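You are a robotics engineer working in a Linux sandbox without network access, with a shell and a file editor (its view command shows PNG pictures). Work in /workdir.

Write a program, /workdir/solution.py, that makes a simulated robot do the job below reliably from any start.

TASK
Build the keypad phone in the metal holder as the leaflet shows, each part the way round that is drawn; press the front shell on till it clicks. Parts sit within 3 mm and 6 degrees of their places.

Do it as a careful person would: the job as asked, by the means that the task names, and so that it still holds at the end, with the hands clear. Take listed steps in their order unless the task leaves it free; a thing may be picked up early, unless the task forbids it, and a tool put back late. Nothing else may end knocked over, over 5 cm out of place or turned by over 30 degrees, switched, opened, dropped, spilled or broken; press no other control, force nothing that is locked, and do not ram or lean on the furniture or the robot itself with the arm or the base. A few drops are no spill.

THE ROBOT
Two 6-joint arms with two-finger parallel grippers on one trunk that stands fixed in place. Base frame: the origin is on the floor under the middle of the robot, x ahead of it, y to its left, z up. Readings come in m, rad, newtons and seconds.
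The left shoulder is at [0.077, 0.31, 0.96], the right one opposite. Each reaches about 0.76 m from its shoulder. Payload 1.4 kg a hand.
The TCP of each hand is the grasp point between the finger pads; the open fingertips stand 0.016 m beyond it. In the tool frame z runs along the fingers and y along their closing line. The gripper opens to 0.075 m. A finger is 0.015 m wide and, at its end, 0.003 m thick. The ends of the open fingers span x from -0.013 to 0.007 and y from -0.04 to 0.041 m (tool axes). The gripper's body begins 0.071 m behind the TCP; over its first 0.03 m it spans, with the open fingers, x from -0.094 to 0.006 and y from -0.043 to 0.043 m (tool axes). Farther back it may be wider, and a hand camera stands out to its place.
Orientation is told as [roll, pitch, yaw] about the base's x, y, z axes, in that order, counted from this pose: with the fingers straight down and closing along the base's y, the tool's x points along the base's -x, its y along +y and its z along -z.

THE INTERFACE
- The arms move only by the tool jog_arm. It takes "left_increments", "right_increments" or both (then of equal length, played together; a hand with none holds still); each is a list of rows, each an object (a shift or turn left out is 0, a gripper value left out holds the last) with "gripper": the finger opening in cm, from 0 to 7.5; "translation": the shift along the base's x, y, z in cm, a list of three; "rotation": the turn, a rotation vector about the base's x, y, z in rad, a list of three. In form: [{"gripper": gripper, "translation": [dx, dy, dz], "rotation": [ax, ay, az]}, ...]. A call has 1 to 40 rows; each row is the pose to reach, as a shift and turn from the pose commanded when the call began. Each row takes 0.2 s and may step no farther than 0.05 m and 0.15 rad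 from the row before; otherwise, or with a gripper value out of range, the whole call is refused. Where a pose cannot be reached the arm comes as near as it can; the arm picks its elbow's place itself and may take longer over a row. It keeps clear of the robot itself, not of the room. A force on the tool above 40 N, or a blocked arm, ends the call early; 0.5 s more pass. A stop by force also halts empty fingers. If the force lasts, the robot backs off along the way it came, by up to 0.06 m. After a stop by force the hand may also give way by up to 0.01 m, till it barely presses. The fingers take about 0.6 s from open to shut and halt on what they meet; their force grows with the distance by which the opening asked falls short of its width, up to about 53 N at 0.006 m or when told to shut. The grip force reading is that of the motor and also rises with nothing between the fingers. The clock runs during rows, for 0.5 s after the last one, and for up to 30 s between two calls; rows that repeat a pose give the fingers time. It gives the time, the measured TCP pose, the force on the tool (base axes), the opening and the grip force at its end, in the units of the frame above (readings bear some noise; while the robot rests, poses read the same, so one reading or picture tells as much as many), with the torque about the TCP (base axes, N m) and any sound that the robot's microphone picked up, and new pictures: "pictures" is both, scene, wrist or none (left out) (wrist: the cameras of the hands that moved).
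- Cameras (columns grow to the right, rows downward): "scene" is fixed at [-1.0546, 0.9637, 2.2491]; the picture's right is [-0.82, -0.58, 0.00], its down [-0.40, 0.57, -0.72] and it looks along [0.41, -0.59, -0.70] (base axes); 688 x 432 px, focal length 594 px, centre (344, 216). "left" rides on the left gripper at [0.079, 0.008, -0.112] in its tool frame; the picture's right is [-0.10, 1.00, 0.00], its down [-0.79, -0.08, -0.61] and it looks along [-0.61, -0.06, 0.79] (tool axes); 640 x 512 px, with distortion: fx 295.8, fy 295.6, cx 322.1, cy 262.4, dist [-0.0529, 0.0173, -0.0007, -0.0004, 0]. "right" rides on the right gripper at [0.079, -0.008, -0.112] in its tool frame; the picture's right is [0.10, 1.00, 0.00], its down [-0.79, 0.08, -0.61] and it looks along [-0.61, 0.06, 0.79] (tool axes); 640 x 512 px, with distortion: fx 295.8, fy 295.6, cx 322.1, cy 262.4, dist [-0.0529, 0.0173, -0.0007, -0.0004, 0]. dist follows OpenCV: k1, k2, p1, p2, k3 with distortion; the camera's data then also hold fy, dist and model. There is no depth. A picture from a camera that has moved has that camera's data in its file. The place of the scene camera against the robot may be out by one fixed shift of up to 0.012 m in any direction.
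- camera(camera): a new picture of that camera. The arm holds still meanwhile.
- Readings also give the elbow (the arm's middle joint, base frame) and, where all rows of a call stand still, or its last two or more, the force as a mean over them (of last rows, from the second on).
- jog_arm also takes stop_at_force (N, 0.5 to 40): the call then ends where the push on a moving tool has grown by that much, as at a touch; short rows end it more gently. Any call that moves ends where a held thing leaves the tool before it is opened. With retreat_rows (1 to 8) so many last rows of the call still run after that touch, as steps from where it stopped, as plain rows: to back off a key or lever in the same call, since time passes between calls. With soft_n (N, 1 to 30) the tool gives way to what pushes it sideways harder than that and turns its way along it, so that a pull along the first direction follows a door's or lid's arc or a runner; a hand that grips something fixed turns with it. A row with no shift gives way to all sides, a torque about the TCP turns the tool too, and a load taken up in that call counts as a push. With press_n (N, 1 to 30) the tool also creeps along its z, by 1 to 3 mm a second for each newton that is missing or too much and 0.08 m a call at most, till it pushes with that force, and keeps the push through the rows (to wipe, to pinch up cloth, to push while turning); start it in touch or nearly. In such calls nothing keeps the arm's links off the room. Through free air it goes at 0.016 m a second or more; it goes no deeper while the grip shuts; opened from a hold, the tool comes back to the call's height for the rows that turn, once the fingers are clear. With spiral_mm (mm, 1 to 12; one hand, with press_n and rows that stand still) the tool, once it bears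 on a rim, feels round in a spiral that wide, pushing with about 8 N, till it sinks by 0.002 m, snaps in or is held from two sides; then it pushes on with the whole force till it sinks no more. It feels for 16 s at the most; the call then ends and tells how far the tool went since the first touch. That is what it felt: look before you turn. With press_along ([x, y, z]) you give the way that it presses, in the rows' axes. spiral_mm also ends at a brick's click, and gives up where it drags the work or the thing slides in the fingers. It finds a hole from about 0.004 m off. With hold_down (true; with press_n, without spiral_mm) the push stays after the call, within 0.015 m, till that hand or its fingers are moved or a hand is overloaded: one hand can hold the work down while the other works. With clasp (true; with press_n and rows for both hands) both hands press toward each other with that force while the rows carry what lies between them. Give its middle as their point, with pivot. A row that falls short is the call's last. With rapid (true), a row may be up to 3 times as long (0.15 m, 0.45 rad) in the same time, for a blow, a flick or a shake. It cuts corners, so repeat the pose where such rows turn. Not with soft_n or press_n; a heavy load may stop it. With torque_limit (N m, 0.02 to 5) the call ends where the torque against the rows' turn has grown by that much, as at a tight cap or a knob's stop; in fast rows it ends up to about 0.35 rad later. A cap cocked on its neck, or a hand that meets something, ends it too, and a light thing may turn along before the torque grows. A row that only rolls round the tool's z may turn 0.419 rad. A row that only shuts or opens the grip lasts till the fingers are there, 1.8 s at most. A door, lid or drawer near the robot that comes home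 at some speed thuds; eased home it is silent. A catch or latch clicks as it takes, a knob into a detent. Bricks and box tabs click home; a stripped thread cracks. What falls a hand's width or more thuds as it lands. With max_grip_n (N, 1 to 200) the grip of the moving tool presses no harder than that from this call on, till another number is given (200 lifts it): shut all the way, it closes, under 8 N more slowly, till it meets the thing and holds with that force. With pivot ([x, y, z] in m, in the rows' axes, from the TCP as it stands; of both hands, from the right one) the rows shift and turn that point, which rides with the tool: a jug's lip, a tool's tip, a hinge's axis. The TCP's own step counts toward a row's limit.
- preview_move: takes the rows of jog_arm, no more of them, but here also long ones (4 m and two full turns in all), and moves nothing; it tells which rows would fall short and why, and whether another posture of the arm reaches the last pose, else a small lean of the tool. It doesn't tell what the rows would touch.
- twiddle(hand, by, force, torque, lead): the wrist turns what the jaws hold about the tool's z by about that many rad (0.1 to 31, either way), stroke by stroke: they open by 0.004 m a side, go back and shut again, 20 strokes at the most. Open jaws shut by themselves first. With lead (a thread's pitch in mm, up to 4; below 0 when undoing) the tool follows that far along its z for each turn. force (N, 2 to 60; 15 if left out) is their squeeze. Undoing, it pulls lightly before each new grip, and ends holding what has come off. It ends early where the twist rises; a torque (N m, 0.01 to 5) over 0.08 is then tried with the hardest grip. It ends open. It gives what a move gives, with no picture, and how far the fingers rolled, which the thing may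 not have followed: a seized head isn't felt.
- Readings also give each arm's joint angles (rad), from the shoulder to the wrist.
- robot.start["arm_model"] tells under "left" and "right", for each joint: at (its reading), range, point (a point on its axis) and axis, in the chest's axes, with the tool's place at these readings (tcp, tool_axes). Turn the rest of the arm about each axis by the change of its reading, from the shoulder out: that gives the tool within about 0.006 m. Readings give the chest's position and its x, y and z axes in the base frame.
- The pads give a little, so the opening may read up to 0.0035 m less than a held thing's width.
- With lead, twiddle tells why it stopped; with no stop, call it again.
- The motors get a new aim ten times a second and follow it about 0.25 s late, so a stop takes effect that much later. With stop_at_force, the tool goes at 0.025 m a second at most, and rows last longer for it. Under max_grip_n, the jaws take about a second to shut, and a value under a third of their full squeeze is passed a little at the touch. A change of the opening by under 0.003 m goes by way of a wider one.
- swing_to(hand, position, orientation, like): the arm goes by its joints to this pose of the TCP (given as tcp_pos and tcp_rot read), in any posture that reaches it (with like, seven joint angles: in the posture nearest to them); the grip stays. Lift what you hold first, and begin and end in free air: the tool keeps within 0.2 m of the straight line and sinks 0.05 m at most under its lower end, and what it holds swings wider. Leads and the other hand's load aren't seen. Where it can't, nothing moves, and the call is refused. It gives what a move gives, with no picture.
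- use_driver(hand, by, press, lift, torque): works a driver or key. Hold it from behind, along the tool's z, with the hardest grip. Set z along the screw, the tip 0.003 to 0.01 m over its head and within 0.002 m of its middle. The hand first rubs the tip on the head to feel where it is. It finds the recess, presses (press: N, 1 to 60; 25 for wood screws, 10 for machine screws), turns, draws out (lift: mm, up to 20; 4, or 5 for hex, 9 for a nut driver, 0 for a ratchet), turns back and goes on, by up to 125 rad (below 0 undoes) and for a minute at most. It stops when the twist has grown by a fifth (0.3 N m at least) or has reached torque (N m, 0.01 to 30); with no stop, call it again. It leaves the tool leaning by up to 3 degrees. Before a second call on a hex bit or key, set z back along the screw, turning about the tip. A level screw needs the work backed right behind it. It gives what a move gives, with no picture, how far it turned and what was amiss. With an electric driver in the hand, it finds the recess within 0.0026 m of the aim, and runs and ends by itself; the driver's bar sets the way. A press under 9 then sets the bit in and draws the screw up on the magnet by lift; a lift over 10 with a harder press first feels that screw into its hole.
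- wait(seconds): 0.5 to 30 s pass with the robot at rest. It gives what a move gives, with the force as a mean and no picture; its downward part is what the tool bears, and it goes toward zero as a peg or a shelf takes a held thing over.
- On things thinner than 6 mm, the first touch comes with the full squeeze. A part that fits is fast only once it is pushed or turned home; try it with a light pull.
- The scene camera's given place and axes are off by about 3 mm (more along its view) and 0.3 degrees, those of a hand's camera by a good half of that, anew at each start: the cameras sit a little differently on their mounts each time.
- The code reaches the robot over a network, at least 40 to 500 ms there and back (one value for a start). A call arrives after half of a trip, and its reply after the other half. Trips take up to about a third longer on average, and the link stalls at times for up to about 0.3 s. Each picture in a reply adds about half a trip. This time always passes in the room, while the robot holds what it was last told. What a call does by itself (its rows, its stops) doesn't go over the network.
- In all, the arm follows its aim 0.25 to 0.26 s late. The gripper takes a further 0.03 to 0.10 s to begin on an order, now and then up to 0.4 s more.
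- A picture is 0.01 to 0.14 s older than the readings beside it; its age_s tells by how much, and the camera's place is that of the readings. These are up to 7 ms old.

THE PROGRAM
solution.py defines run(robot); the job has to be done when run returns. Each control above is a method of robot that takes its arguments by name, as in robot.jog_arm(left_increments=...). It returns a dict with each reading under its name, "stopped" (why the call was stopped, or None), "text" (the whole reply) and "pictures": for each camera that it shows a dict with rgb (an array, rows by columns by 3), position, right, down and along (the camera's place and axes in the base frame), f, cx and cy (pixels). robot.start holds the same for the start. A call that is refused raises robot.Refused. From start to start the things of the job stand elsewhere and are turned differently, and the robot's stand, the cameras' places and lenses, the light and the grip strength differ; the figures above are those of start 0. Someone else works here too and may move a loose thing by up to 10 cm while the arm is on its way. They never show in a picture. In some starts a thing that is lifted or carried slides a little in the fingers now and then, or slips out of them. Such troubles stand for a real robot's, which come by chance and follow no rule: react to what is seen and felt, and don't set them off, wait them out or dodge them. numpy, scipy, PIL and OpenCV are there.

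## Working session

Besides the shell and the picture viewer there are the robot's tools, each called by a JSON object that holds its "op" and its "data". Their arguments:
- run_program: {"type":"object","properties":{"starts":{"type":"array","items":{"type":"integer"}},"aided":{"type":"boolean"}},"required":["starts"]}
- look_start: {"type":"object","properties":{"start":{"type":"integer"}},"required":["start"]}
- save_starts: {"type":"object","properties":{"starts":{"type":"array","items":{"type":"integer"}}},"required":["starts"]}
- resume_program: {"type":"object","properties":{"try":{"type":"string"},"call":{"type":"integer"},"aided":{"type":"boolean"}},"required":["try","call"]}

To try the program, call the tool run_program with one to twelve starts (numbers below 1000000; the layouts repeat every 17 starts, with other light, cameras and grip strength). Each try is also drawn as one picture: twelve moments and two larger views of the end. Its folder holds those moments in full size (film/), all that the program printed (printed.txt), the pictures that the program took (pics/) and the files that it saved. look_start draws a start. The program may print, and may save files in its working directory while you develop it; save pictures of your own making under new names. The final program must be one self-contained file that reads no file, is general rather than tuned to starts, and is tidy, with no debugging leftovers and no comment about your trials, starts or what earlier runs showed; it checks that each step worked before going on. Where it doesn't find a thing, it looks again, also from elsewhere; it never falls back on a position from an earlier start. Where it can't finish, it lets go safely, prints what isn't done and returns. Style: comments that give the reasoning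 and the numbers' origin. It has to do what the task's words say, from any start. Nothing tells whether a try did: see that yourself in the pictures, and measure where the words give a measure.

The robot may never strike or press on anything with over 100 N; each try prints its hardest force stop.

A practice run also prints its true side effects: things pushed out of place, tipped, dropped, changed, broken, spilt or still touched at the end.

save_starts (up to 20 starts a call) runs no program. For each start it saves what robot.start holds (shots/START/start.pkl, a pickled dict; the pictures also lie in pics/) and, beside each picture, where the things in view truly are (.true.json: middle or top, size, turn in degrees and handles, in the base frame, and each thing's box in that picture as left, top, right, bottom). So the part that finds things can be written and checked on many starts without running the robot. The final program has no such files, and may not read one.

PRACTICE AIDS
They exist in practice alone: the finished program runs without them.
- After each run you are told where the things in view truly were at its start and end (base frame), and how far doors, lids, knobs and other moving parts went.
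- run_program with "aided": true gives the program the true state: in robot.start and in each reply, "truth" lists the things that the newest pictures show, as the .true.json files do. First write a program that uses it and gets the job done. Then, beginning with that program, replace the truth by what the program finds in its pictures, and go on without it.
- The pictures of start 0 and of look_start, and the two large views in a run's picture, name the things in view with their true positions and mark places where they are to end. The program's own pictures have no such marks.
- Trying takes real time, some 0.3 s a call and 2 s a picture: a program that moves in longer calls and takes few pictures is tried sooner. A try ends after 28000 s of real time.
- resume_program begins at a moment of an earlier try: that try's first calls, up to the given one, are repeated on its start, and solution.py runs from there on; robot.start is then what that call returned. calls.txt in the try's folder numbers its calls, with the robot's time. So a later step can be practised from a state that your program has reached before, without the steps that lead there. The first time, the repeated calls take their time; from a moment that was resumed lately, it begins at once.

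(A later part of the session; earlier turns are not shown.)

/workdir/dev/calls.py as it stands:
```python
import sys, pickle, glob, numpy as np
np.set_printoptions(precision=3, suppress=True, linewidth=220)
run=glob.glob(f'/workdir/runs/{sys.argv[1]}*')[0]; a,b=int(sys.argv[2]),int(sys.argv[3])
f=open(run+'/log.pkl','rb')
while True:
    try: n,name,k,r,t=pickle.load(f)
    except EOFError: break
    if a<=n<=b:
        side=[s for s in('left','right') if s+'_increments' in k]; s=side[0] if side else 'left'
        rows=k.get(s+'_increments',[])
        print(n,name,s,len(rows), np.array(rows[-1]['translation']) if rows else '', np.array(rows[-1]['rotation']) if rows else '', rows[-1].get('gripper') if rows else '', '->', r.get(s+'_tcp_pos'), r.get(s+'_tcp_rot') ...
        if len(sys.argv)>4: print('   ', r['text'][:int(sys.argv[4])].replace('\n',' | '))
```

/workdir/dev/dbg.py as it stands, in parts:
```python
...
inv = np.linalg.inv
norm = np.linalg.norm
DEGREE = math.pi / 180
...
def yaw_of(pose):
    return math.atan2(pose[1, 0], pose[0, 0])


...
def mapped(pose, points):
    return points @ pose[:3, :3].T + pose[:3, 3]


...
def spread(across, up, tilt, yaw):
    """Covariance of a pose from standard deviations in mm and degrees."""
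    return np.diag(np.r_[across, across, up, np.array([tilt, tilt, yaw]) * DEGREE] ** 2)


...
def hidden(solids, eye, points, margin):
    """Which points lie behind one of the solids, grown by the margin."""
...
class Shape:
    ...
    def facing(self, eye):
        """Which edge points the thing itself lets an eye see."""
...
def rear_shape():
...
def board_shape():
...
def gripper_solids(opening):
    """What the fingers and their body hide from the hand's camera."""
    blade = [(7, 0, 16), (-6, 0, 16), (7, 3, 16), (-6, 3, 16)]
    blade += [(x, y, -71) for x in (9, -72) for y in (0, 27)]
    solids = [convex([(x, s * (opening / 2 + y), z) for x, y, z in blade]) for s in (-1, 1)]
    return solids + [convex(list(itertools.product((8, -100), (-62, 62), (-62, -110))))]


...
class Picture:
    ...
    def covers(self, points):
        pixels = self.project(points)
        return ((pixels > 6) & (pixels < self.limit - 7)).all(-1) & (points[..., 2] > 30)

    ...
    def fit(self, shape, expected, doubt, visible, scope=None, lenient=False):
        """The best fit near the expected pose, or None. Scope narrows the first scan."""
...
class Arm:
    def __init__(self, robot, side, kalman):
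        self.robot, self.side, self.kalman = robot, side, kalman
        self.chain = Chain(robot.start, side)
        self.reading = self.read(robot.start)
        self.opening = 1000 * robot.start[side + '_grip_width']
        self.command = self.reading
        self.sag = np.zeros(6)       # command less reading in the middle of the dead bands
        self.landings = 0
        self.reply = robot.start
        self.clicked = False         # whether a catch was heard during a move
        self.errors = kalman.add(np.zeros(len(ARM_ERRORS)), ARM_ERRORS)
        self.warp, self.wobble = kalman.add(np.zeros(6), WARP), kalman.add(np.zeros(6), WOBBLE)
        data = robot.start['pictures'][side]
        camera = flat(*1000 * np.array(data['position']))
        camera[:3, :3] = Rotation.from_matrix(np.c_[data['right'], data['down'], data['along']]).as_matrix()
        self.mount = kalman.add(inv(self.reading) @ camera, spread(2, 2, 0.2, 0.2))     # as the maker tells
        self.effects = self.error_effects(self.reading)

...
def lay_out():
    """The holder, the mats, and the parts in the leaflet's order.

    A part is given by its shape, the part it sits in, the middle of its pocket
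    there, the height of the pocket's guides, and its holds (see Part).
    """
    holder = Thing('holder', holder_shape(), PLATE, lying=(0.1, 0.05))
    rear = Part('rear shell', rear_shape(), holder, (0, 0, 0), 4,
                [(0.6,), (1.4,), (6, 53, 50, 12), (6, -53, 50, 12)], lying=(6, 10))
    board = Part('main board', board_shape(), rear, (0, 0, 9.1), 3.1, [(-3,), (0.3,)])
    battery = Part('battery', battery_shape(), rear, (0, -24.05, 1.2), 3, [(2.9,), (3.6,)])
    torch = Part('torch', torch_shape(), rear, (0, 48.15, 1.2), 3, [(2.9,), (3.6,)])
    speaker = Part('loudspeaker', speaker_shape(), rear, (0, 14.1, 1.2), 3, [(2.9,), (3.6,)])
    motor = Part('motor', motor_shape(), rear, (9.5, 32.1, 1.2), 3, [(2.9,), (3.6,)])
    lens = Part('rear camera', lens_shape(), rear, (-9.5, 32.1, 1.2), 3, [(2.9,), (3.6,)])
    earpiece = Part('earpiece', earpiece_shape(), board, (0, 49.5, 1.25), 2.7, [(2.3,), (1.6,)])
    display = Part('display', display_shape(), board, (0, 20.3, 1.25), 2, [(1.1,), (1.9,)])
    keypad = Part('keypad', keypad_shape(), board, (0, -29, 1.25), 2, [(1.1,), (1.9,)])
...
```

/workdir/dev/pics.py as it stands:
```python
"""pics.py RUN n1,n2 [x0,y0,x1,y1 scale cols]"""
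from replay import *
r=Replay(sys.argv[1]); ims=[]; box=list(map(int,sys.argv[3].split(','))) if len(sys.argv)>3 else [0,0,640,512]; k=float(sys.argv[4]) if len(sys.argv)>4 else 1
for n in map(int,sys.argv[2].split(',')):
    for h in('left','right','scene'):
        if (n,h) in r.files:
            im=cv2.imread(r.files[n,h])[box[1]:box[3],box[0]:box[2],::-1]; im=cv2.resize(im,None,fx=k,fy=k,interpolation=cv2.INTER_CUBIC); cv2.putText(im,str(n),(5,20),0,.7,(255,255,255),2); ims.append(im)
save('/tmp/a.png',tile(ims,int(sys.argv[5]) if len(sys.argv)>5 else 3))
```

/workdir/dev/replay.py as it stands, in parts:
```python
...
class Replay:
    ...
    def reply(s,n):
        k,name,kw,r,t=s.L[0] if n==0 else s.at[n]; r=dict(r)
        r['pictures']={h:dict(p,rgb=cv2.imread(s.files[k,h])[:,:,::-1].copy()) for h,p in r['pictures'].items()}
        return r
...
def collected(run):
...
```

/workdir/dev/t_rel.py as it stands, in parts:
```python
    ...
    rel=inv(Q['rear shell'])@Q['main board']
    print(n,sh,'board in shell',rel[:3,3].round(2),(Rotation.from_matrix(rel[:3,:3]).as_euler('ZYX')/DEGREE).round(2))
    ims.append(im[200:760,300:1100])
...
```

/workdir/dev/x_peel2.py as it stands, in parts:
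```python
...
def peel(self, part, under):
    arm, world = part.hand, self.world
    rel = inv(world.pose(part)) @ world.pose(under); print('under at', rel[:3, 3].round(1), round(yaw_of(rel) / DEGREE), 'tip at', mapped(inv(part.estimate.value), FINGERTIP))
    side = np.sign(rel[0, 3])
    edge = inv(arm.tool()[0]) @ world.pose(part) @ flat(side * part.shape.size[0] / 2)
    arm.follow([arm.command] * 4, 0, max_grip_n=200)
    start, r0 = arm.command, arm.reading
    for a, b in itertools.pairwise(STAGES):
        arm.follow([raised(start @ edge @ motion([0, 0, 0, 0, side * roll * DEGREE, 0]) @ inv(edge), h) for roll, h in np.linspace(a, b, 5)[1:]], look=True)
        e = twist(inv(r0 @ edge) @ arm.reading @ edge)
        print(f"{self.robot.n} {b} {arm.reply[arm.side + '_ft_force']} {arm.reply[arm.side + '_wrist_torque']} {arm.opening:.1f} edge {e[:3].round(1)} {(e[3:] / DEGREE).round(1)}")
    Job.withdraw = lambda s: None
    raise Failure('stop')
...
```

```bash
cd /workdir && cat src/e_world.py src/c_vision.py
```

```text
# --------------------------------------------------------------------------
# What is where.
# --------------------------------------------------------------------------

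class Thing:
    def __init__(self, name, shape, height=STAND, lying=(6, 2)):
        self.name, self.shape = name, shape
        self.height = height         # where its underside is expected,
        self.lying = lying           # and how sure that and its levelness are (mm, degrees)
        self.estimate = None         # its pose in the room, or in the hand that holds it
        self.known = False
        self.hand = None
        self.fit = None              # the fit that confirmed it in the last picture


class World:
    def __init__(self, robot, things):
        self.kalman = Filter()
        self.arms = [Arm(robot, side, self.kalman) for side in ('left', 'right')]
        self.things = things
        for thing in things:
            thing.estimate = self.kalman.add(np.eye(4), np.eye(6))
        self.arm = self.picture = None       # the newest picture, and whose it is

    def locate(self, thing):
        pose, rows = thing.estimate.value, self.kalman.rows(thing.estimate)
        if thing.hand is None:
            return pose, rows
        tool, tool_rows = thing.hand.tool()
        return tool @ pose, rows + adjoint(inv(pose)) @ tool_rows

    def pose(self, thing):
        return self.locate(thing)[0]

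    def relative(self, base, thing):
        """A thing's pose and rows in the axes of a (pose, rows) pair."""
        pose, rows = self.locate(thing)
        pose = inv(base[0]) @ pose
        return pose, rows - adjoint(inv(pose)) @ base[1]

    def hand_over(self, thing, hand):
        """From now on the thing moves with this hand; with None, it stays where it is."""
        self.kalman.recast(thing.estimate, *(self.relative(hand.tool(), thing) if hand else self.locate(thing)))
        thing.hand = hand

    def turn(self, thing, yaw):
        """Counts a thing's axes as turned, where it looks the same so."""
        self.kalman.recast(thing.estimate, thing.estimate.value @ flat(yaw=yaw),
                           adjoint(flat(yaw=-yaw)) @ self.kalman.rows(thing.estimate))

    def centre(self, part, grip):
        """Closing fingers push a part into their middle and turn it flat against them."""
        into_part = adjoint(inv(part.estimate.value))
        self.kalman.loosen(part.estimate, into_part @ np.diag([0.5, 3, 0.4, 0.05, 0.015, 0.1]) ** 2 @ into_part.T)
        squeeze = into_part @ np.diag([50, 0.15, 50, 0.015, 1, 0.008]) ** 2 @ into_part.T
        self.kalman.update(lambda: (part.estimate.value, self.kalman.rows(part.estimate)),
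                           inv(grip), inv(squeeze), np.zeros(6))

    def pin(self, thing, base, place, play):
        """Takes in that a thing is at a place on a base, within a play (a covariance)."""
        self.kalman.update(lambda: self.relative(self.locate(base), thing), place, inv(play), np.zeros(6))

    def neighbours(self, pose, distance, but):
        return [thing for thing in self.things if thing.known and thing is not but and
                norm((self.pose(thing) - pose)[:2, 3]) < distance + norm(thing.shape.size[:2]) / 2]

    def visibility(self, thing, pose, alone=False):
        """A function that tells which of the thing's edge points the newest picture shows."""
        camera, shape = self.arm.camera()[0], thing.shape
        screens = [(gripper_solids(self.arm.opening), self.arm.mount.value, 1.5), (BEAM, camera, 1.5)]
        for other in () if alone else self.neighbours(camera @ pose, norm(shape.size[:2]) / 2 + 50, thing):
            screens.append((other.shape.solids, inv(self.pose(other)) @ camera, 0.4))

        def visible(pose):
            points = mapped(pose, shape.points)
            shown = shape.facing(inv(pose)[:3, 3]) & self.picture.covers(points)
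            points *= 1 - 2 / norm(points, axis=1, keepdims=True)    # clear of what it lies on
            for solids, frame, margin in screens:
                shown[shown] = ~hidden(solids, frame[:3, 3], mapped(frame, points[shown]), margin)
            return np.flatnonzero(shown)
        return visible

    def fit_floor(self, shape, pose):
        """The errors of a fit that no number of edge points averages away."""
        distance, size = norm(pose[:3, 3]), norm(shape.size[:2])
        blur = 0.25 * distance / self.picture.focal[0]
        ray = pose[:3, 3] @ pose[:3, :3] / distance
        floor = np.diag([blur] * 3 + [2.5 * blur / size] * 3) ** 2
        # A small thing's size in the picture errs alike every time, so it tells little of its distance.
        floor[:3, :3] += np.outer(ray, ray) * ((1.5 + (45 / size) ** 2) * blur * distance / size) ** 2
        return floor

    def take_in(self, fit, shape, predict):
        soften = inv(np.eye(6) + fit.weights @ self.fit_floor(shape, fit.pose))
        self.kalman.update(predict, fit.pose, soften @ fit.weights, soften @ fit.pull)

    def fit_known(self, thing, leeway=0):
        """A known thing's fit where it is expected, or None."""
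        expected, rows = self.relative(self.arm.camera(), thing)
        if norm(expected[:3, 3]) > 330 + thing.shape.size[1]:
            return None
        doubt = self.kalman.doubt(rows) + leeway
        held = thing.hand is not None        # then it lies in the fingers' shadow
        fit = self.picture.fit(thing.shape, expected, doubt + self.fit_floor(thing.shape, expected),
                               self.visibility(thing, expected), lenient=held)
        if not fit or len(fit.found) < 10 or fit.cost > 25:
            return None
        # The fewer edges there are to check, the more of them must be found.
        if fit.share < (0.35 if held else 0.45 if len(fit.found) > 80 else 0.58):
            return None
        # Sought more than some 9 mm around, a few edges may fit anything.
        return fit if np.trace(doubt[:2, :2]) < 2 * 3 ** 2 or self.plausible(thing, fit) else None

    def track(self, thing, leeway=0, least=0):
        """Confirms a known thing; with leeway (a covariance), also if it has moved that much."""
        fit = self.fit_known(thing, leeway)
        if not fit or fit.share < least:
            return False
        self.kalman.loosen(thing.estimate, leeway)
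        self.take_in(fit, thing.shape, lambda: self.relative(self.arm.camera(), thing))
        thing.fit = fit
        return True

    def retrace(self, thing, leeways, least=0):
        """Confirms a thing with that leeway which gives the best fit."""
        fits = [(fit.merit, k) for k, leeway in enumerate(leeways) if (fit := self.fit_known(thing, leeway))]
        return bool(fits) and self.track(thing, leeways[max(fits)[1]], least)

    def agree(self, fits, a, b):
        """Whether two things' fits lie to each other as their estimates do."""
        pose, rows = self.relative(self.locate(a), b)
        doubt = self.kalman.doubt(rows)
        for thing, carry in ((a, adjoint(inv(pose))), (b, np.eye(6))):
            fit = fits[thing]
            blur = inv(fit.weights + inv(spread(30, 30, 10, 10))) + self.fit_floor(thing.shape, fit.pose)
            doubt = doubt + carry @ blur @ carry.T
        error = twist(inv(fits[a].pose @ pose) @ fits[b].pose)
        return error @ inv(doubt) @ error < 30       # chance exceeds this once in 25000 with six unknowns

    def track_all(self):
        """Gives how many of the large things in view are confirmed, less how many are not."""
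        things = [thing for thing in self.things if thing.known and thing.hand in (None, self.arm)]
        fits = {thing: fit for thing in things if (fit := self.fit_known(thing))}
        # The first fit pins the camera down for the others. A thing that was moved
        # would mislead, so it is the clearest of those that most others agree with.
        ranks = {a: (sum(self.agree(fits, a, b) for b in fits), fits[a].merit) for a in fits}
        balance = 0
        for thing in sorted(things, key=lambda thing: ranks.get(thing, (0, 0)), reverse=True):
            pose = self.relative(self.arm.camera(), thing)[0]
            if self.track(thing):
                balance += not thing.shape.is_small
            elif norm(pose[:3, 3]) < 300 and len(self.visibility(thing, pose)(pose)) > 80:
                balance -= not thing.shape.is_small
        return balance

    def look(self, arm):
        """Takes in the picture that came with the arm's last move."""
        self.arm, self.picture = arm, Picture(arm.reply['pictures'][arm.side])
        for thing in self.things:
            thing.fit = None
        if self.track_all() < -1:        # then it is the arm that is misjudged
            print('RECAL', arm.robot.n)  #D
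            for thing in self.things:
                thing.fit = None
            self.kalman.loosen(arm.errors, ARM_ERRORS / 2)
            self.track_all()

    def calibrate(self):
        """The open fingers in the picture tell how the camera sits on the hand."""
        mount, shape = self.arm.mount, fingers_shape(self.arm.opening)

        def predict():
            return inv(mount.value), -adjoint(mount.value) @ self.kalman.rows(mount)
        expected, rows = predict()
        doubt = self.kalman.doubt(rows) + self.fit_floor(shape, expected)
        fit = self.picture.fit(shape, expected, doubt, lambda pose: np.arange(len(shape.points)))
        if fit and fit.share > 0.7:
            self.take_in(fit, shape, predict)

    def plausible(self, thing, fit):
        """Whether a fit is good enough to take for the thing, found anew."""
        shape = thing.shape
        facing = shape.facing(inv(fit.pose)[:3, 3])
        facing, found = (np.bincount(shape.group[which], minlength=len(shape.groups)) for which in (facing, fit.found))
        needed = np.minimum(10, 0.3 * facing)

        def colours(points):
            return sample(self.picture.log, self.picture.project(mapped(fit.pose, points)))

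        def colour(points):
            return np.median(colours(points), 0)

        if thing.name == 'holder':       # with its strip covered, a bare other end tells the way round
            turned = fit.pose @ flat(yaw=math.pi)
            in_view = (shape.group[self.visibility(thing, turned)(turned)] == 1).mean() > 0.1
            if in_view and np.abs(np.diff(colours(np.array([(x, 73, 0) for x in range(-22, 23, 4)])))).max() < 0.3:
                needed[1:] = 0, 16
        if (min(fit.shares.values()) < 0.4 or (found < needed).any()
                or len(fit.shown) < min(90, 0.55 * facing.sum()) or fit.cost > 20):
            return False
        if shape.is_small:
            # Any clutter gives so short an outline some edges: the mark and the colour must fit too.
            marks = fit.shown[shape.group[fit.shown] == 1]
            around, within = (colour(shape.points[marks] + out * shape.outward[marks]) for out in (1, -1.4))
            if thing.name == 'motor' and np.diff(within - around).min() < 0.08:
                return False             # its mark is blue, unlike the holder's screws
            return fit.share + fit.shares.get('mark', 0) > 1.45 and norm(np.diff(around) + shape.tint) < 0.3
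        if thing.name == 'keypad':       # the mended phone has the same keys in a green shell
            if colour(np.array([(x, y, 4) for x in (-22.5, 22.5) for y in range(-20, 21, 5)])) @ CUES['green'] > 0.2:
                return False
        return fit.share > 0.68

    def seek(self, thing, within=lambda pose: True):
        """Searches the whole of the newest picture for a thing."""
        camera, camera_rows = self.arm.camera()
        shape, picture = thing.shape, self.picture
        blocked = np.zeros(picture.rgb.shape[:2], np.float32)
        for side in (-1, 1):
            finger = np.r_[FINGER_POINTS, [(x, y, -60) for x in (9, -60) for y in (0, 26)]]
            finger = (finger + [0, self.arm.opening / 2, 0]) * [1, side, 1]
            pixels = picture.project(mapped(inv(self.arm.mount.value), finger))
            cv2.fillConvexPoly(blocked, cv2.convexHull(pixels.astype(np.int32)), 1)
        blocked = cv2.dilate(blocked, np.ones((7, 7)))
        prior = spread(15, *thing.lying, 15)
        best = None
        for pose in filter(within, picture.proposals(shape, camera, thing.height, blocked)):
            fits = []
            # An outline looks the same either way round, so both ways compete.
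            for yaw in (0, math.pi) if shape.turns == 1 else (0,):
                expected = inv(camera) @ pose @ flat(yaw=yaw)
                unsure = self.kalman.doubt(adjoint(inv(expected)) @ camera_rows)
                # The proposal is where the picture shows the thing, whatever its distance.
                ray = expected[:3, 3] @ expected[:3, :3] / norm(expected[:3, 3])
                scope = spread(0.4 + norm(shape.size) / 80, 0.1, thing.lying[1] / 2, 3)
                scope[:3, :3] += np.outer(ray, ray) * (thing.lying[0] ** 2 + unsure[2, 2]) / 2
                scope[3:5, 3:5] += unsure[3:5, 3:5]
                # A small part may lie higher than expected, on what would otherwise hide it.
                visible = self.visibility(thing, expected, alone=shape.is_small)
                fits.append(picture.fit(shape, expected, prior + unsure, visible, scope))
            fit = max(filter(None, fits), key=lambda fit: fit.merit, default=None)
            # Of a part that the picture's border or a finger cuts, a corner would fit several ways round.
            whole = fit and (shape.size[0] > 80 or len(self.visibility(thing, fit.pose, alone=True)(fit.pose))
                             > 0.85 * shape.facing(inv(fit.pose)[:3, 3]).sum())
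            if whole and self.plausible(thing, fit) and (best is None or fit.merit > best.merit):
                best = fit
            if best and best.share > 0.85 and len(best.found) > 90:
                break
        if best is None:
            return False
        found = camera @ best.pose
        self.kalman.reset(thing.estimate, flat(*found[:2, 3], thing.height, yaw_of(found)), prior)
        thing.known, thing.hand, thing.fit = True, None, best
        self.take_in(best, shape, lambda: self.relative(self.arm.camera(), thing))
        return True


# --------------------------------------------------------------------------
# Pictures: finding shapes and fitting them.
# --------------------------------------------------------------------------

WORK_AREA = (170, 720, -340, 380)    # x and y between which things are sought: the bench within reach


def sample(image, pixels):
    grid = pixels.reshape(len(pixels), -1, 2).astype(np.float32)
    values = cv2.remap(image, grid[..., 0], grid[..., 1], cv2.INTER_LINEAR,
                       borderMode=cv2.BORDER_REPLICATE)
    return values.reshape(*pixels.shape[:-1], -1)


def contrast(change, shape, which, lenient):
    """How well changes of log colour, inward across edges, agree with their cues.

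    In the fingers' shadow a light thing may be darker than its ground, so
    with lenient any change counts at an outline, though for less.
    """
    agreement = (change * shape.cues[which][:, None]).sum(2)
    if not (lenient or shape.is_small):
        return agreement
    return np.maximum(agreement, 0.35 * norm(change, axis=2) * (shape.group[which] == 0)[:, None])


class Fit:
    """A shape's pose in the camera's axes, and what the edges say about it."""

    def __init__(self, pose, shape, shown, found, weights, pull, cost):
        self.pose = pose
        self.shown, self.found = shown, found    # indices of edge points
        self.weights, self.pull = weights, pull  # normal equations of a twist from the pose
        self.cost = cost                         # squared sigmas from the expected pose
        self.share = len(found) / len(shown)
        totals = np.bincount(shape.group[shown], minlength=len(shape.groups))
        hits = np.bincount(shape.group[found], minlength=len(shape.groups))
        self.shares = {name: hit / total for name, hit, total in zip(shape.groups, hits, totals)
                       if total >= 4}
        self.merit = len(found) - 0.5 * len(shown) - 0.25 * cost


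class Picture:
    def __init__(self, data):
        self.rgb = data['rgb'].astype(np.float32)
        self.log = np.log(self.rgb + 20)         # the 20 keeps noise in the dark small
        self.focal = np.array([data['f'], data.get('fy', data['f'])])
        self.centre = np.array([data['cx'], data['cy']])
        self.distortion = data.get('dist', np.zeros(5))
        self.limit = np.array(self.rgb.shape[1::-1])
        self.slopes = {}

    def project(self, points):
        k1, k2, p1, p2, k3 = self.distortion
        depth = np.maximum(points[..., 2], 1.0)
        x, y = np.clip(points[..., 0] / depth, -2, 2), np.clip(points[..., 1] / depth, -2, 2)
        r = x * x + y * y
        return self.centre + self.focal * np.stack(
            [x * k + 2 * p1 * x * y + p2 * (r + 2 * x * x),
             y * k + 2 * p2 * x * y + p1 * (r + 2 * y * y)], -1)

    def covers(self, points):
        pixels = self.project(points)
        return ((pixels > 6) & (pixels < self.limit - 7)).all(-1) & (points[..., 2] > 30)

    def edges(self, shape, pose, which):
        """Pixels of edge points, their outward normals, and pixels moved per twist."""
        points = shape.points[which]
        pixels = self.project(mapped(pose, points))
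        rate = np.stack([self.project(mapped(pose, points + 0.01 * axis)) - pixels
                         for axis in np.eye(3)], -1) / 0.01
        normals = (rate @ shape.tangents[which][..., None])[:, ::-1, 0] * [1, -1]
        normals /= norm(normals, axis=1, keepdims=True)
        outward = (rate @ shape.outward[which][..., None])[..., 0]
        normals *= np.where((normals * outward).sum(1, keepdims=True) < 0, -1, 1)
        return pixels, normals, np.concatenate([rate, np.cross(points[:, None], rate)], -1)

    def match(self, shape, pose, which, reach, lenient):
        """Seeks each edge along its normal, up to reach pixels away."""
        pixels, normals, _ = self.edges(shape, pose, which)
        offsets = np.arange(-reach - 2.5, reach + 2.6, 0.5)
        line = pixels[:, None] + offsets[:, None] * normals[:, None]
        beside = normals[:, None, ::-1] * [1, -1]
        profile = sum(sample(self.rgb, line + k * beside) for k in (-1, 0, 1)) / 3
        logs = np.log(profile + 20)
        drop, offsets = contrast(logs[:, 3:-7] - logs[:, 7:-3], shape, which, lenient), offsets[5:-5]
        nearness = np.exp(-0.5 * (offsets / (0.9 * reach)) ** 2)
        best = (np.minimum(drop, 0.5 + 0.2 * drop) * nearness).argmax(1)
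        rows = np.arange(len(best))
        strength = drop[rows, best]
        # The cue picks the edge; its exact place is the steepest change of the
        # plain colours, since logarithms would pull it to the darker side.
        window = profile[rows[:, None], best[:, None] + np.arange(11)]
        difference = window[:, 1:3].mean(1) - window[:, 8:10].mean(1)
        level = (window * difference[:, None]).sum(2)
        slope = level[:, :-2] - level[:, 2:]
        peak = slope[:, 2:7].argmax(1) + 2
        a, b, c = (slope[rows, peak + k] for k in (-1, 0, 1))
        fraction = np.clip(0.5 * (a - c) / np.minimum(a - 2 * b + c, -1e-6), -1, 1)
        targets = pixels + normals * (offsets[best] + 0.5 * (peak - 4 + fraction))[:, None]
        good = (strength > 0.07) & (b >= a) & (b >= c)      # grain gives about 0.02
        return which[good], targets[good], np.minimum(1, strength[good] / 0.25)

    def slope(self, blur):
        if blur not in self.slopes:
            smooth = cv2.GaussianBlur(self.log, (0, 0), blur)
            self.slopes[blur] = [cv2.Sobel(smooth, cv2.CV_32F, *order) * blur / 8
                                 for order in ((1, 0), (0, 1))]
        return self.slopes[blur]

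    def scan(self, shape, pose, which, doubt, lenient):
        """Tries a grid of poses within three sigmas; gives the best few and the grid's step."""
        which = which[::max(1, len(which) // 70)]
        pixels, normals, rate = self.edges(shape, pose, which)
        root = np.linalg.cholesky(doubt)
        effect = (normals[:, None] @ rate)[:, 0] @ root / math.sqrt(len(which))
        _, sizes, axes = np.linalg.svd(effect, full_matrices=False)
        step = 1.0
        while np.prod(2 * np.floor(3 * sizes / step) + 1) > 6000:
            step *= 1.15
        steps = [np.arange(-n, n + 1) for n in np.floor(3 * sizes / step)]
        grid = np.stack(np.meshgrid(*steps), -1).reshape(-1, len(sizes))
        sigmas = grid * step / np.maximum(sizes, 1e-9)
        near = norm(sigmas, axis=1) < 4
        grid, sigmas = grid[near], sigmas[near]
        twists = sigmas @ axes @ root.T
        moved = pixels[:, None] + (rate @ twists.T).transpose(0, 2, 1)
        slopes = self.slope(1 if step < 2.2 else 2 if step < 4.5 else 4)
        change = -sum(sample(slopes[k], moved) * normals[:, k, None, None] for k in (0, 1))
        score = np.tanh(contrast(change, shape, which, lenient) / 0.05).mean(0) - 0.004 * (sigmas ** 2).sum(1)
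        poses = []
        while len(poses) < 3 and score.max() > -1:
            best = score.argmax()
            poses.append(pose @ motion(twists[best]))
            score[norm(grid - grid[best], axis=1) < 2.5] = -2
        return poses, step

    def refine(self, shape, pose, expected, doubt, visible, reach, lenient):
        """Robust least squares on the edges, held by the expected pose."""
        stiffness = inv(doubt)
        for reach in [r for r in (9, 6, 4, 3) if r <= reach] + [2, 1.5]:
            shown = visible(pose)
            if len(shown) < 8:
                return None
            which, targets, strength = self.match(shape, pose, shown, reach, lenient)
            if len(which) < 6:
                return None
            for last in (False, False, True):
                pixels, normals, rate = self.edges(shape, pose, which)
                errors = ((targets - pixels) * normals).sum(1)
                # Blur and shading make a group of edges look too wide or too
                # narrow as a whole, by some 0.25 px: one more unknown each.
                rows = np.c_[(normals[:, None] @ rate)[:, 0],
                             shape.group[which][:, None] == np.arange(len(shape.groups))]
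                trust = strength / (1 + (errors / max(0.45, reach / 3.5)) ** 2) ** 1.5 / 0.4 ** 2
                matrix, vector = rows.T @ (rows * trust[:, None]), rows.T @ (trust * errors)
                coupling = matrix[:6, 6:] @ inv(matrix[6:, 6:] + np.eye(len(shape.groups)) / 0.25 ** 2)
                weights = matrix[:6, :6] - coupling @ matrix[6:, :6]
                pull = vector[:6] - coupling @ vector[6:]
                away = twist(inv(expected) @ pose)
                if not last:
                    pose = pose @ motion(np.linalg.solve(weights + stiffness, pull - stiffness @ away))
        found = which[np.abs(errors) < 0.75]
        return Fit(pose, shape, shown, found, weights, pull, away @ stiffness @ away)

    def fit(self, shape, expected, doubt, visible, scope=None, lenient=False):
        """The best fit near the expected pose, or None. Scope narrows the first scan."""
        shown = visible(expected)
        if len(shown) < 8:
            return None
        starts, step = self.scan(shape, expected, shown, doubt if scope is None else scope, lenient)
        best = None
        for start in starts:
            fit = self.refine(shape, start, expected, doubt, visible, 1.5 * step + 1.5, lenient)
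            if fit and (best is None or fit.merit > best.merit):
                best = fit
            if best and best.share > 0.8:
                break
        return best

    def proposals(self, shape, camera, height, blocked):
        """Level poses at which the shape's top matches the picture, seen from above."""
        radius = norm(shape.size[:2]) / 2
        cell = float(np.clip(radius / 22, 1.0, 6.0))
        span = 1.3 * (camera[2, 3] - height) + 80         # farther out the view is too slanting
        xs, ys = (np.arange(max(WORK_AREA[2 * k], camera[k, 3] - span),
                            min(WORK_AREA[2 * k + 1], camera[k, 3] + span), cell) for k in (0, 1))
        if min(len(xs), len(ys)) < 8:
            return []
        plane = np.stack([*np.meshgrid(xs, ys), np.full((len(ys), len(xs)), height + shape.size[2])], -1)
        points = mapped(inv(camera), plane)
        pixels = self.project(points)
        free = self.covers(points) & (sample(blocked, pixels)[..., 0] < 0.5)
        plan = sample(cv2.GaussianBlur(self.log, (0, 0), 0.5 * cell), pixels)
        half = int(radius / cell) + 2

        @functools.cache
        def field(cue):
            """Direction in which the cue falls, fading out where it hardly does."""
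            level = cv2.GaussianBlur((plan @ cue).astype(np.float32), (0, 0), 0.7)
            slope = np.stack([cv2.Sobel(level, cv2.CV_32F, *order) / 8 for order in ((1, 0), (0, 1))])
            return -slope * free / np.sqrt((slope ** 2).sum(0) + 0.04 ** 2)

        @functools.cache
        def agreement(cue, sixteenth, lenient):
            """How well each cell does for an edge that faces so many sixteenths of a turn."""
            def squared(cue, turn=0.0):
                angle = sixteenth * math.pi / 8 + turn
                cosine = field(cue)[0] * math.cos(angle) + field(cue)[1] * math.sin(angle)
                return cosine * np.abs(cosine)
            value = squared(cue)
            if lenient:      # an edge of either sign counts, and one that runs across counts against
                value = 0.4 * value + 0.3 * sum(np.abs(squared(other)) - np.abs(squared(other, math.pi / 2))
                                                for other in (CUES['light'], CUES['red']))
            return np.pad(value, half).astype(np.float32)

        top = np.flatnonzero(shape.kind != FOOT)
        top = top[np.linspace(0, len(top) - 1, min(len(top), 110)).astype(int)]
        # Steps of yaw that move the corners by two cells.
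        yaws = np.linspace(0, math.tau / shape.turns,
                           math.ceil(math.pi * radius / cell / shape.turns), endpoint=False)
        best, best_yaw = np.full(free.shape, -1.0), np.zeros(free.shape)
        for yaw in yaws:
            spots = np.round(mapped(flat(yaw=yaw), shape.points[top]) / cell + half).astype(int)
            angles = np.arctan2(shape.outward[top, 1], shape.outward[top, 0]) + yaw
            score = np.zeros(free.shape, np.float32)
            for (column, row, _), cue, angle, group in zip(spots, shape.cues[top], angles, shape.group[top]):
                values = agreement(tuple(cue), round(angle * 8 / math.pi) % 16, shape.is_small and group == 0)
                score += values[row:row + len(ys), column:column + len(xs)]
            score /= len(top)
            best_yaw[score > best] = yaw
            best = np.maximum(best, score)
        poses = []
        # A large thing may be half covered, and any long edge matches a part of it.
        while len(poses) < 4 + min(radius, 90) / 5 and best.max() > 0.08:
            row, column = np.unravel_index(best.argmax(), best.shape)
            poses.append(flat(xs[column], ys[row], height, best_yaw[row, column]))
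            cv2.circle(best, (int(column), int(row)), 4, -1, -1)
        return poses
```

```bash
cd /workdir/dev && ls ../runs/048_start33/pics | grep png | tr '\n' ' '; python - <<'E'
from replay import *
r=Replay('048_start33')
print(sorted(r.files.items())[:30])
print([(l[0],l[1],list(l[3]['pictures'])) for l in r.L])
E
```

```text
028_right.png 031_right.png 033_right.png 034_right.png 036_right.png 037_right.png 042_right.png 044_right.png 045_right.png 046_right.png 047_right.png 051_right.png [((0, 'right'), '/workdir/runs/048_start33/pics/028_right.png'), ((22, 'right'), '/workdir/runs/048_start33/pics/031_right.png'), ((23, 'right'), '/workdir/runs/048_start33/pics/033_right.png'), ((24, 'right'), '/workdir/runs/048_start33/pics/034_right.png'), ((25, 'right'), '/workdir/runs/048_start33/pics/036_right.png'), ((26, 'right'), '/workdir/runs/048_start33/pics/037_right.png'), ((30, 'right'), '/workdir/runs/048_start33/pics/042_right.png'), ((31, 'right'), '/workdir/runs/048_start33/pics/044_right.png'), ((32, 'right'), '/workdir/runs/048_start33/pics/045_right.png'), ((33, 'right'), '/workdir/runs/048_start33/pics/046_right.png'), ((34, 'right'), '/workdir/runs/048_start33/pics/047_right.png'), ((37, 'right'), '/workdir/runs/048_start33/pics/051_right.png')]
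[(0, 'start', ['right']), (20, 'preview_move', []), (21, 'preview_move', []), (22, 'jog_arm', ['right']), (23, 'jog_arm', ['right']), (24, 'jog_arm', ['right']), (25, 'jog_arm', ['right']), (26, 'jog_arm', ['right']), (27, 'jog_arm', []), (28, 'jog_arm', []), (29, 'jog_arm', []), (30, 'jog_arm', ['right']), (31, 'jog_arm', ['right']), (32, 'jog_arm', ['right']), (33, 'jog_arm', ['right']), (34, 'jog_arm', ['right']), (35, 'jog_arm', []), (36, 'jog_arm', []), (37, 'jog_arm', ['right']), (38, 'jog_arm', [])]
```

```bash
cd /workdir/dev && rm -f /tmp/a.png; python pics.py 048_start33 26,30,31,32,33,34 150,60,520,380 1.5 3
```

```text
(no output)
```

View /tmp/a.png

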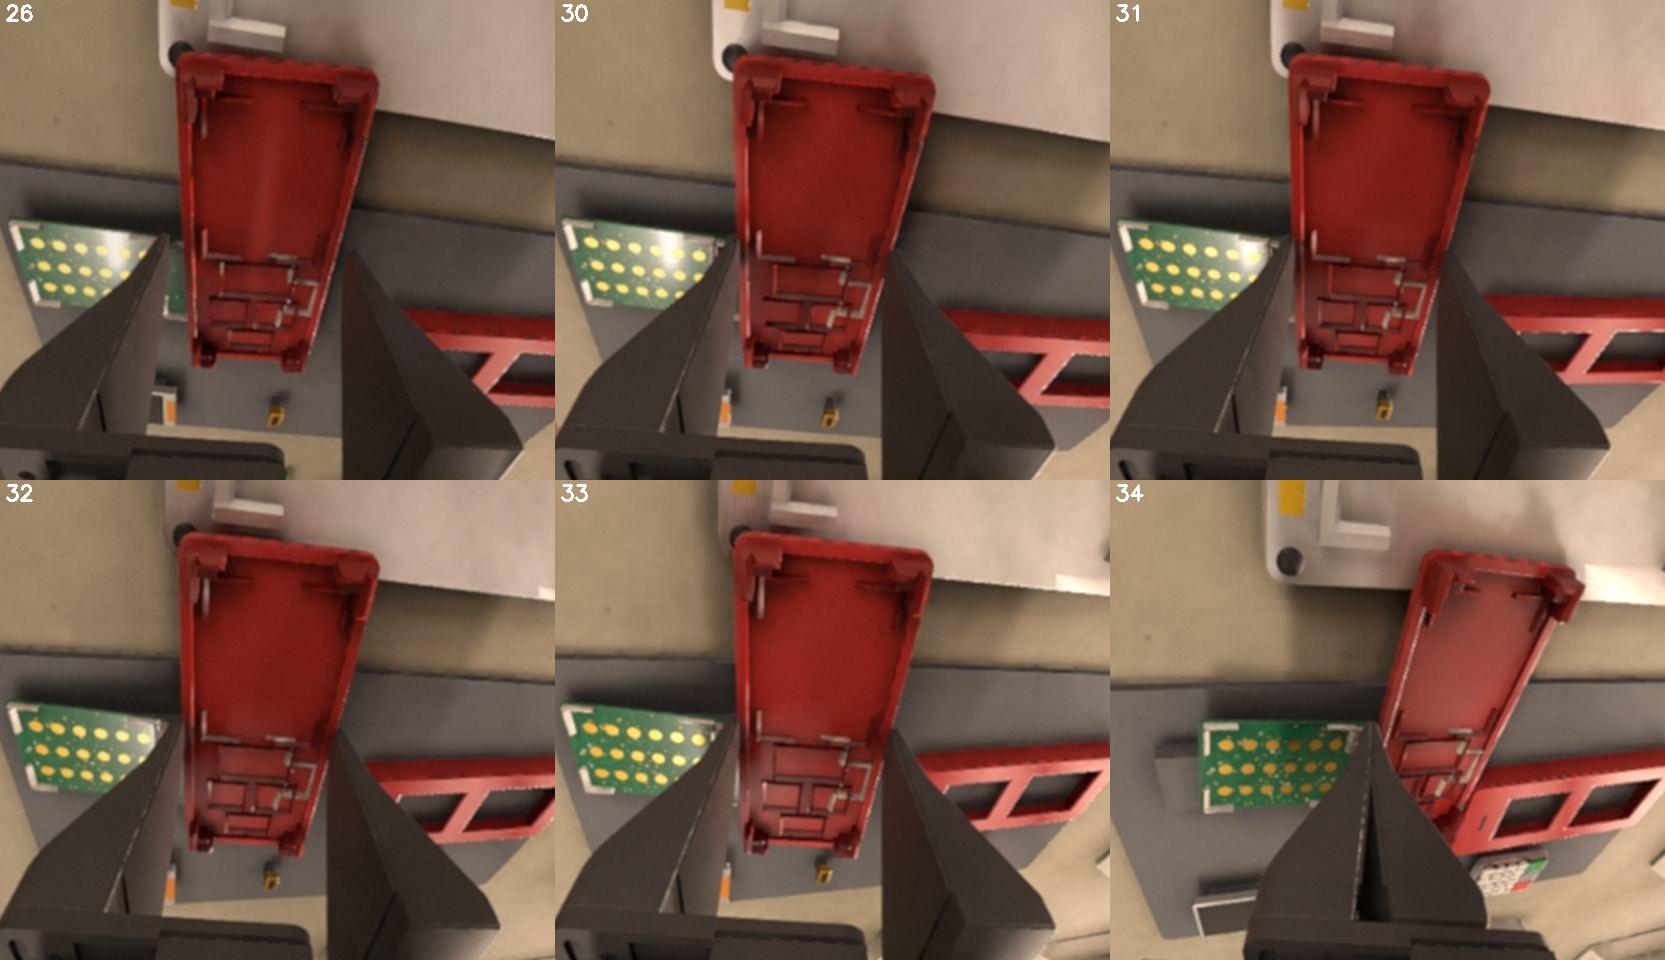

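```bash
cd /workdir/dev && cat > t_bend.py <<'E'
from replay import *
import dbg
from dbg import *
np.set_printoptions(precision=2,suppress=True,linewidth=190)
r=Replay(sys.argv[1]); C=collected(sys.argv[1]); ns=list(map(int,sys.argv[2].split(',')))
o=[c for c in C if c['n']<=ns[0]][-1]
shapes={'rear shell':rear_shape(),'main board':board_shape()}
poses={k:inv(o['cam'])@o['things'][k][0] for k in shapes}
for n in ns:
    rep=r.reply(n); side=o['side']; pic=Picture(rep['pictures'][side]); op=1000*rep[side+'_grip_width']
    out=[]
    for k,s in shapes.items():
        def visible(pose):
            pts=mapped(pose,s.points); shown=s.facing(inv(pose)[:3,3])&pic.covers(pts); pts*=1-2/norm(pts,axis=1,keepdims=True)
            scr=[(gripper_solids(op),o['mount'],1.5)]+([(shapes['rear shell'].solids,inv(poses['rear shell']),.4)] if k!='rear shell' else [])
            for solids,frame,m in scr: shown[shown]=~hidden(solids,frame[:3,3],mapped(frame,pts[shown]),m)
            return np.flatnonzero(shown)
        f=pic.fit(s,poses[k],spread(2,2,3,2),visible)
        if f: poses[k]=f.pose; out.append(round(f.share,2))
    rel=inv(poses['rear shell'])@poses['main board']
    print(n,out,rep[side+'_wrist_torque'],'board in shell',rel[:3,3],'yaw',round(yaw_of(rel)/DEGREE,2),'normal',rel[:2,2]/DEGREE,'far end',mapped(rel,np.array([0,-47,0.])),'keys',mapped(rel,np.array([0,-30,0.])))
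E
python t_bend.py 048_start33 26,30,31,32,33; python t_bend.py 049_start235 20,21,22,23,26,27,28
```

```text
26 [0.79, 0.45] [-0.03, 0.09, 0.01] board in shell [31.9  18.48 -1.16] yaw 86.73 normal [0.64 0.14] far end [78.82 15.79 -1.67] keys [61.85 16.76 -1.49]
30 [0.77, 0.46] [-0.16, 0.23, 0.0] board in shell [31.84 18.49 -1.09] yaw 86.57 normal [0.27 0.17] far end [78.76 15.68 -1.3 ] keys [61.79 16.69 -1.22]
31 [0.79, 0.65] [-0.23, 0.76, 0.06] board in shell [31.89 18.77 -0.88] yaw 86.74 normal [0.17 0.29] far end [78.81 16.1  -1.  ] keys [61.84 17.06 -0.96]
32 [0.79, 0.84] [-0.37, 1.26, 0.07] board in shell [31.9  19.08 -0.88] yaw 87.14 normal [0.4 0.4] far end [78.84 16.73 -1.19] keys [61.87 17.58 -1.08]
33 [0.77, 0.86] [-0.54, 1.62, 0.05] board in shell [31.82 19.07 -0.85] yaw 87.23 normal [0.57 0.41] far end [78.76 16.79 -1.3 ] keys [61.78 17.61 -1.14]
20 [0.85, 0.94] [-0.05, 0.01, 0.0] board in shell [32.51 12.89 -0.75] yaw 49.35 normal [-0.24 -0.07] far end [ 68.17 -17.72  -0.64] keys [55.27 -6.65 -0.68]
21 [0.82, 0.91] [-0.01, 0.04, 0.0] board in shell [32.54 12.37 -0.15] yaw 49.25 normal [-0.02  0.34] far end [ 68.15 -18.31   0.04] keys [55.27 -7.22 -0.03]
22 [0.79, 0.9] [0.03, 0.04, -0.02] board in shell [32.67 12.84 -1.56] yaw 49.21 normal [-2.62  2.47] far end [ 68.19 -17.8    1.39] keys [55.34 -6.72  0.33]
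23 [0.8, 0.94] [-0.09, 0.02, 0.0] board in shell [32.67 12.86 -1.49] yaw 49.39 normal [-2.76  2.46] far end [ 68.28 -17.67   1.54] keys [55.4  -6.63  0.45]
26 [0.77, 0.91] [0.05, -0.04, 0.0] board in shell [32.47 12.84 -1.32] yaw 49.11 normal [-1.96  2.44] far end [ 67.96 -17.87   1.21] keys [55.13 -6.76  0.29]
27 [0.77, 0.9] [-0.01, 0.0, 0.01] board in shell [32.61 13.19 -1.85] yaw 49.11 normal [-2.32  2.25] far end [ 68.09 -17.52   0.8 ] keys [55.26 -6.41 -0.16]
28 [0.82, 0.9] [-0.06, -0.01, -0.01] board in shell [32.45 12.99 -1.56] yaw 49.08 normal [-1.99  2.49] far end [ 67.93 -17.73   1.01] keys [55.1  -6.62  0.08]
```

```bash
cd /workdir/dev && rm -f /tmp/a.png; python pics.py 049_start235 20,21,22,23 220,170,440,320 3.5 2; python - <<'E'
from replay import *
r=Replay('049_start235')
for n in range(19,30):
    l=r.at[n]
    if l[1]=='jog_arm': print(n,l[3]['right_tcp_pos'],l[3]['right_ft_force'],l[3]['right_wrist_torque'],l[3]['right_grip_width'])
E
python t_bend.py 046_start218 19,20,21,22,23,24,25 2>&1 | tail -8;  python calls.py 046_start218 16 30 0 | grep jog | cut -c1-150
```

```text
19 [0.3105, -0.1125, 0.8222] [-3.2, -2.8, 1.2] [-0.04, 0.02, 0.04] 0.0571
20 [0.3095, -0.1159, 0.7825] [-0.8, -0.5, -0.4] [-0.05, 0.01, 0.0] 0.0571
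21 [0.311, -0.1129, 0.7789] [0.7, -1.0, 0.7] [-0.01, 0.04, 0.0] 0.0571
22 [0.3116, -0.1128, 0.7732] [0.1, -0.3, 1.1] [0.03, 0.04, -0.02] 0.0571
23 [0.3108, -0.1132, 0.7731] [-0.2, -0.5, 1.5] [-0.09, 0.02, 0.0] 0.0571
24 [0.3108, -0.1132, 0.7734] [0.1, 1.4, 0.5] [-0.03, 0.04, -0.04] 0.0571
25 [0.3107, -0.1132, 0.7735] [0.8, 0.2, 0.6] [-0.03, 0.03, -0.01] 0.0513
26 [0.3099, -0.1139, 0.8] [-0.8, -1.6, 0.4] [0.05, -0.04, 0.0] 0.0508
27 [0.31, -0.1149, 0.7861] [-0.3, -0.4, -0.7] [-0.01, 0.0, 0.01] 0.0508
28 [0.3113, -0.1149, 0.7746] [0.9, -0.2, 0.7] [-0.06, -0.01, -0.01] 0.0508
29 [0.3115, -0.1145, 0.7736] [-1.3, -0.9, 4.7] [-0.19, -0.02, -0.01] 0.0508
19 [0.91, 0.98] [0.0, 0.0, 0.02] board in shell [32.61 12.93 -0.54] yaw 49.19 normal [-1.33 -0.13] far end [ 68.17 -17.79   0.22] keys [55.31 -6.67 -0.06]
20 [0.39, 0.12] [-0.06, -0.01, 0.01] board in shell [34.96  7.81 -2.39] yaw 49.29 normal [-5.21 -5.03] far end [ 70.54 -22.89  -1.85] keys [ 57.67 -11.78  -2.04]
21 [0.34, 0.11] [-0.05, 0.0, 0.0] board in shell [36.8   9.18 -5.2 ] yaw 51.17 normal [-7.6   1.53] far end [ 72.93 -20.36   0.44] keys [59.86 -9.67 -1.6 ]
22 [0.28, 0.08] [0.01, 0.02, 0.0] board in shell [43.1   9.75 -4.37] yaw 52.07 normal [-14.06   2.69] far end [ 78.49 -19.38   6.02] keys [65.69 -8.84  2.26]
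23 [0.45, 0.12] [-0.03, 0.06, 0.0] board in shell [41.84  7.32 -8.11] yaw 52.38 normal [-12.04  -1.31] far end [ 77.98 -21.88  -1.02] keys [ 64.91 -11.32  -3.58]
24 [0.4, 0.16] [-0.01, 0.02, -0.06] board in shell [42.64  4.61 -7.35] yaw 50.15 normal [-15.07  -6.03] far end [ 77.38 -26.46  -1.23] keys [ 64.81 -15.22  -3.44]
25 [0.45, 0.17] [-0.03, 0.03, 0.01] board in shell [ 42.15   3.13 -10.7 ] yaw 49.64 normal [-13.39  -6.89] far end [ 77.04 -28.03  -6.13] keys [ 64.42 -16.76  -7.78]
19 jog_arm right 25 [-9.41   3.666 -5.735] [-0.048 -0.155 -1.068] 5.7 -> [0.3099, -0.1141, 0.8224] [0.021, -0.199, -0.866] [0.606, 0.304, 0.0, 2.115, 
20 jog_arm right 11 [ 0.102  0.021 -3.895] [ 0.029 -0.008  0.002] 5.7 -> [0.3109, -0.1145, 0.7833] [0.045, -0.183, -0.869] [0.592, 0.389, 0.0, 2.192, 
21 jog_arm right 12 [-0.044  0.06  -0.549] [ 0.002 -0.     0.   ] 5.7 -> [0.3102, -0.1144, 0.7764] [0.045, -0.179, -0.868] [0.592, 0.407, 0.0, 2.201, 
22 jog_arm right 12 [ 0.011  0.033 -0.456] [ 0.    -0.001 -0.   ] 5.7 -> [0.3102, -0.1132, 0.7728] [0.045, -0.179, -0.869] [0.595, 0.419, 0.0, 2.204, 
23 jog_arm right 15 [-0.024 -0.193  0.49 ] [ 0.062 -0.039  0.005] 5.7 -> [0.3105, -0.115, 0.7785] [0.117, -0.161, -0.873] [0.574, 0.36, 0.0, 2.278, 0.
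24 jog_arm right 13 [ 0.057  0.291 -0.365] [-0.133  0.047 -0.005] 5.7 -> [0.3116, -0.1126, 0.7739] [-0.005, -0.225, -0.859] [0.621, 0.452, 0.0, 2.143,
25 jog_arm right 14 [-0.036 -0.029  0.053] [-0.004 -0.005 -0.001] 5.7 -> [0.3105, -0.1125, 0.7745] [-0.003, -0.232, -0.857] [0.628, 0.445, 0.0, 2.149,
26 jog_arm right 1 [ 0.088 -0.02   0.155] [ 0.001 -0.004  0.001] None -> [0.3105, -0.1133, 0.7747] [-0.005, -0.232, -0.859] [0.627, 0.445, 0.0, 2.149,
27 jog_arm right 2 [0. 0. 0.] [-0. -0. -0.] 0.0 -> [0.3105, -0.113, 0.7747] [-0.004, -0.232, -0.859] [0.627, 0.445, 0.0, 2.149, 0.532, 1.803, 1.485] N
28 jog_arm right 30 [0.  0.  2.8] [ 0.  0. -0.] 0.0 -> [0.3096, -0.1125, 0.8028] [0.001, -0.229, -0.854] [0.628, 0.365, 0.0, 2.124, 0.63, 1.798, 1.478
29 jog_arm right 24 [ 4.114 10.223 -1.271] [0.043 0.02  0.827] None -> [0.3527, -0.0105, 0.7927] [0.03, -0.204, -0.038] [0.756, 0.677, 0.0, 1.669, 0.6
30 jog_arm right 11 [-0.089  0.108 -1.186] [ 0.003  0.002 -0.001] None -> [0.3523, -0.0093, 0.7804] [0.031, -0.199, -0.037] [0.756, 0.705, 0.0, 1.676,
```

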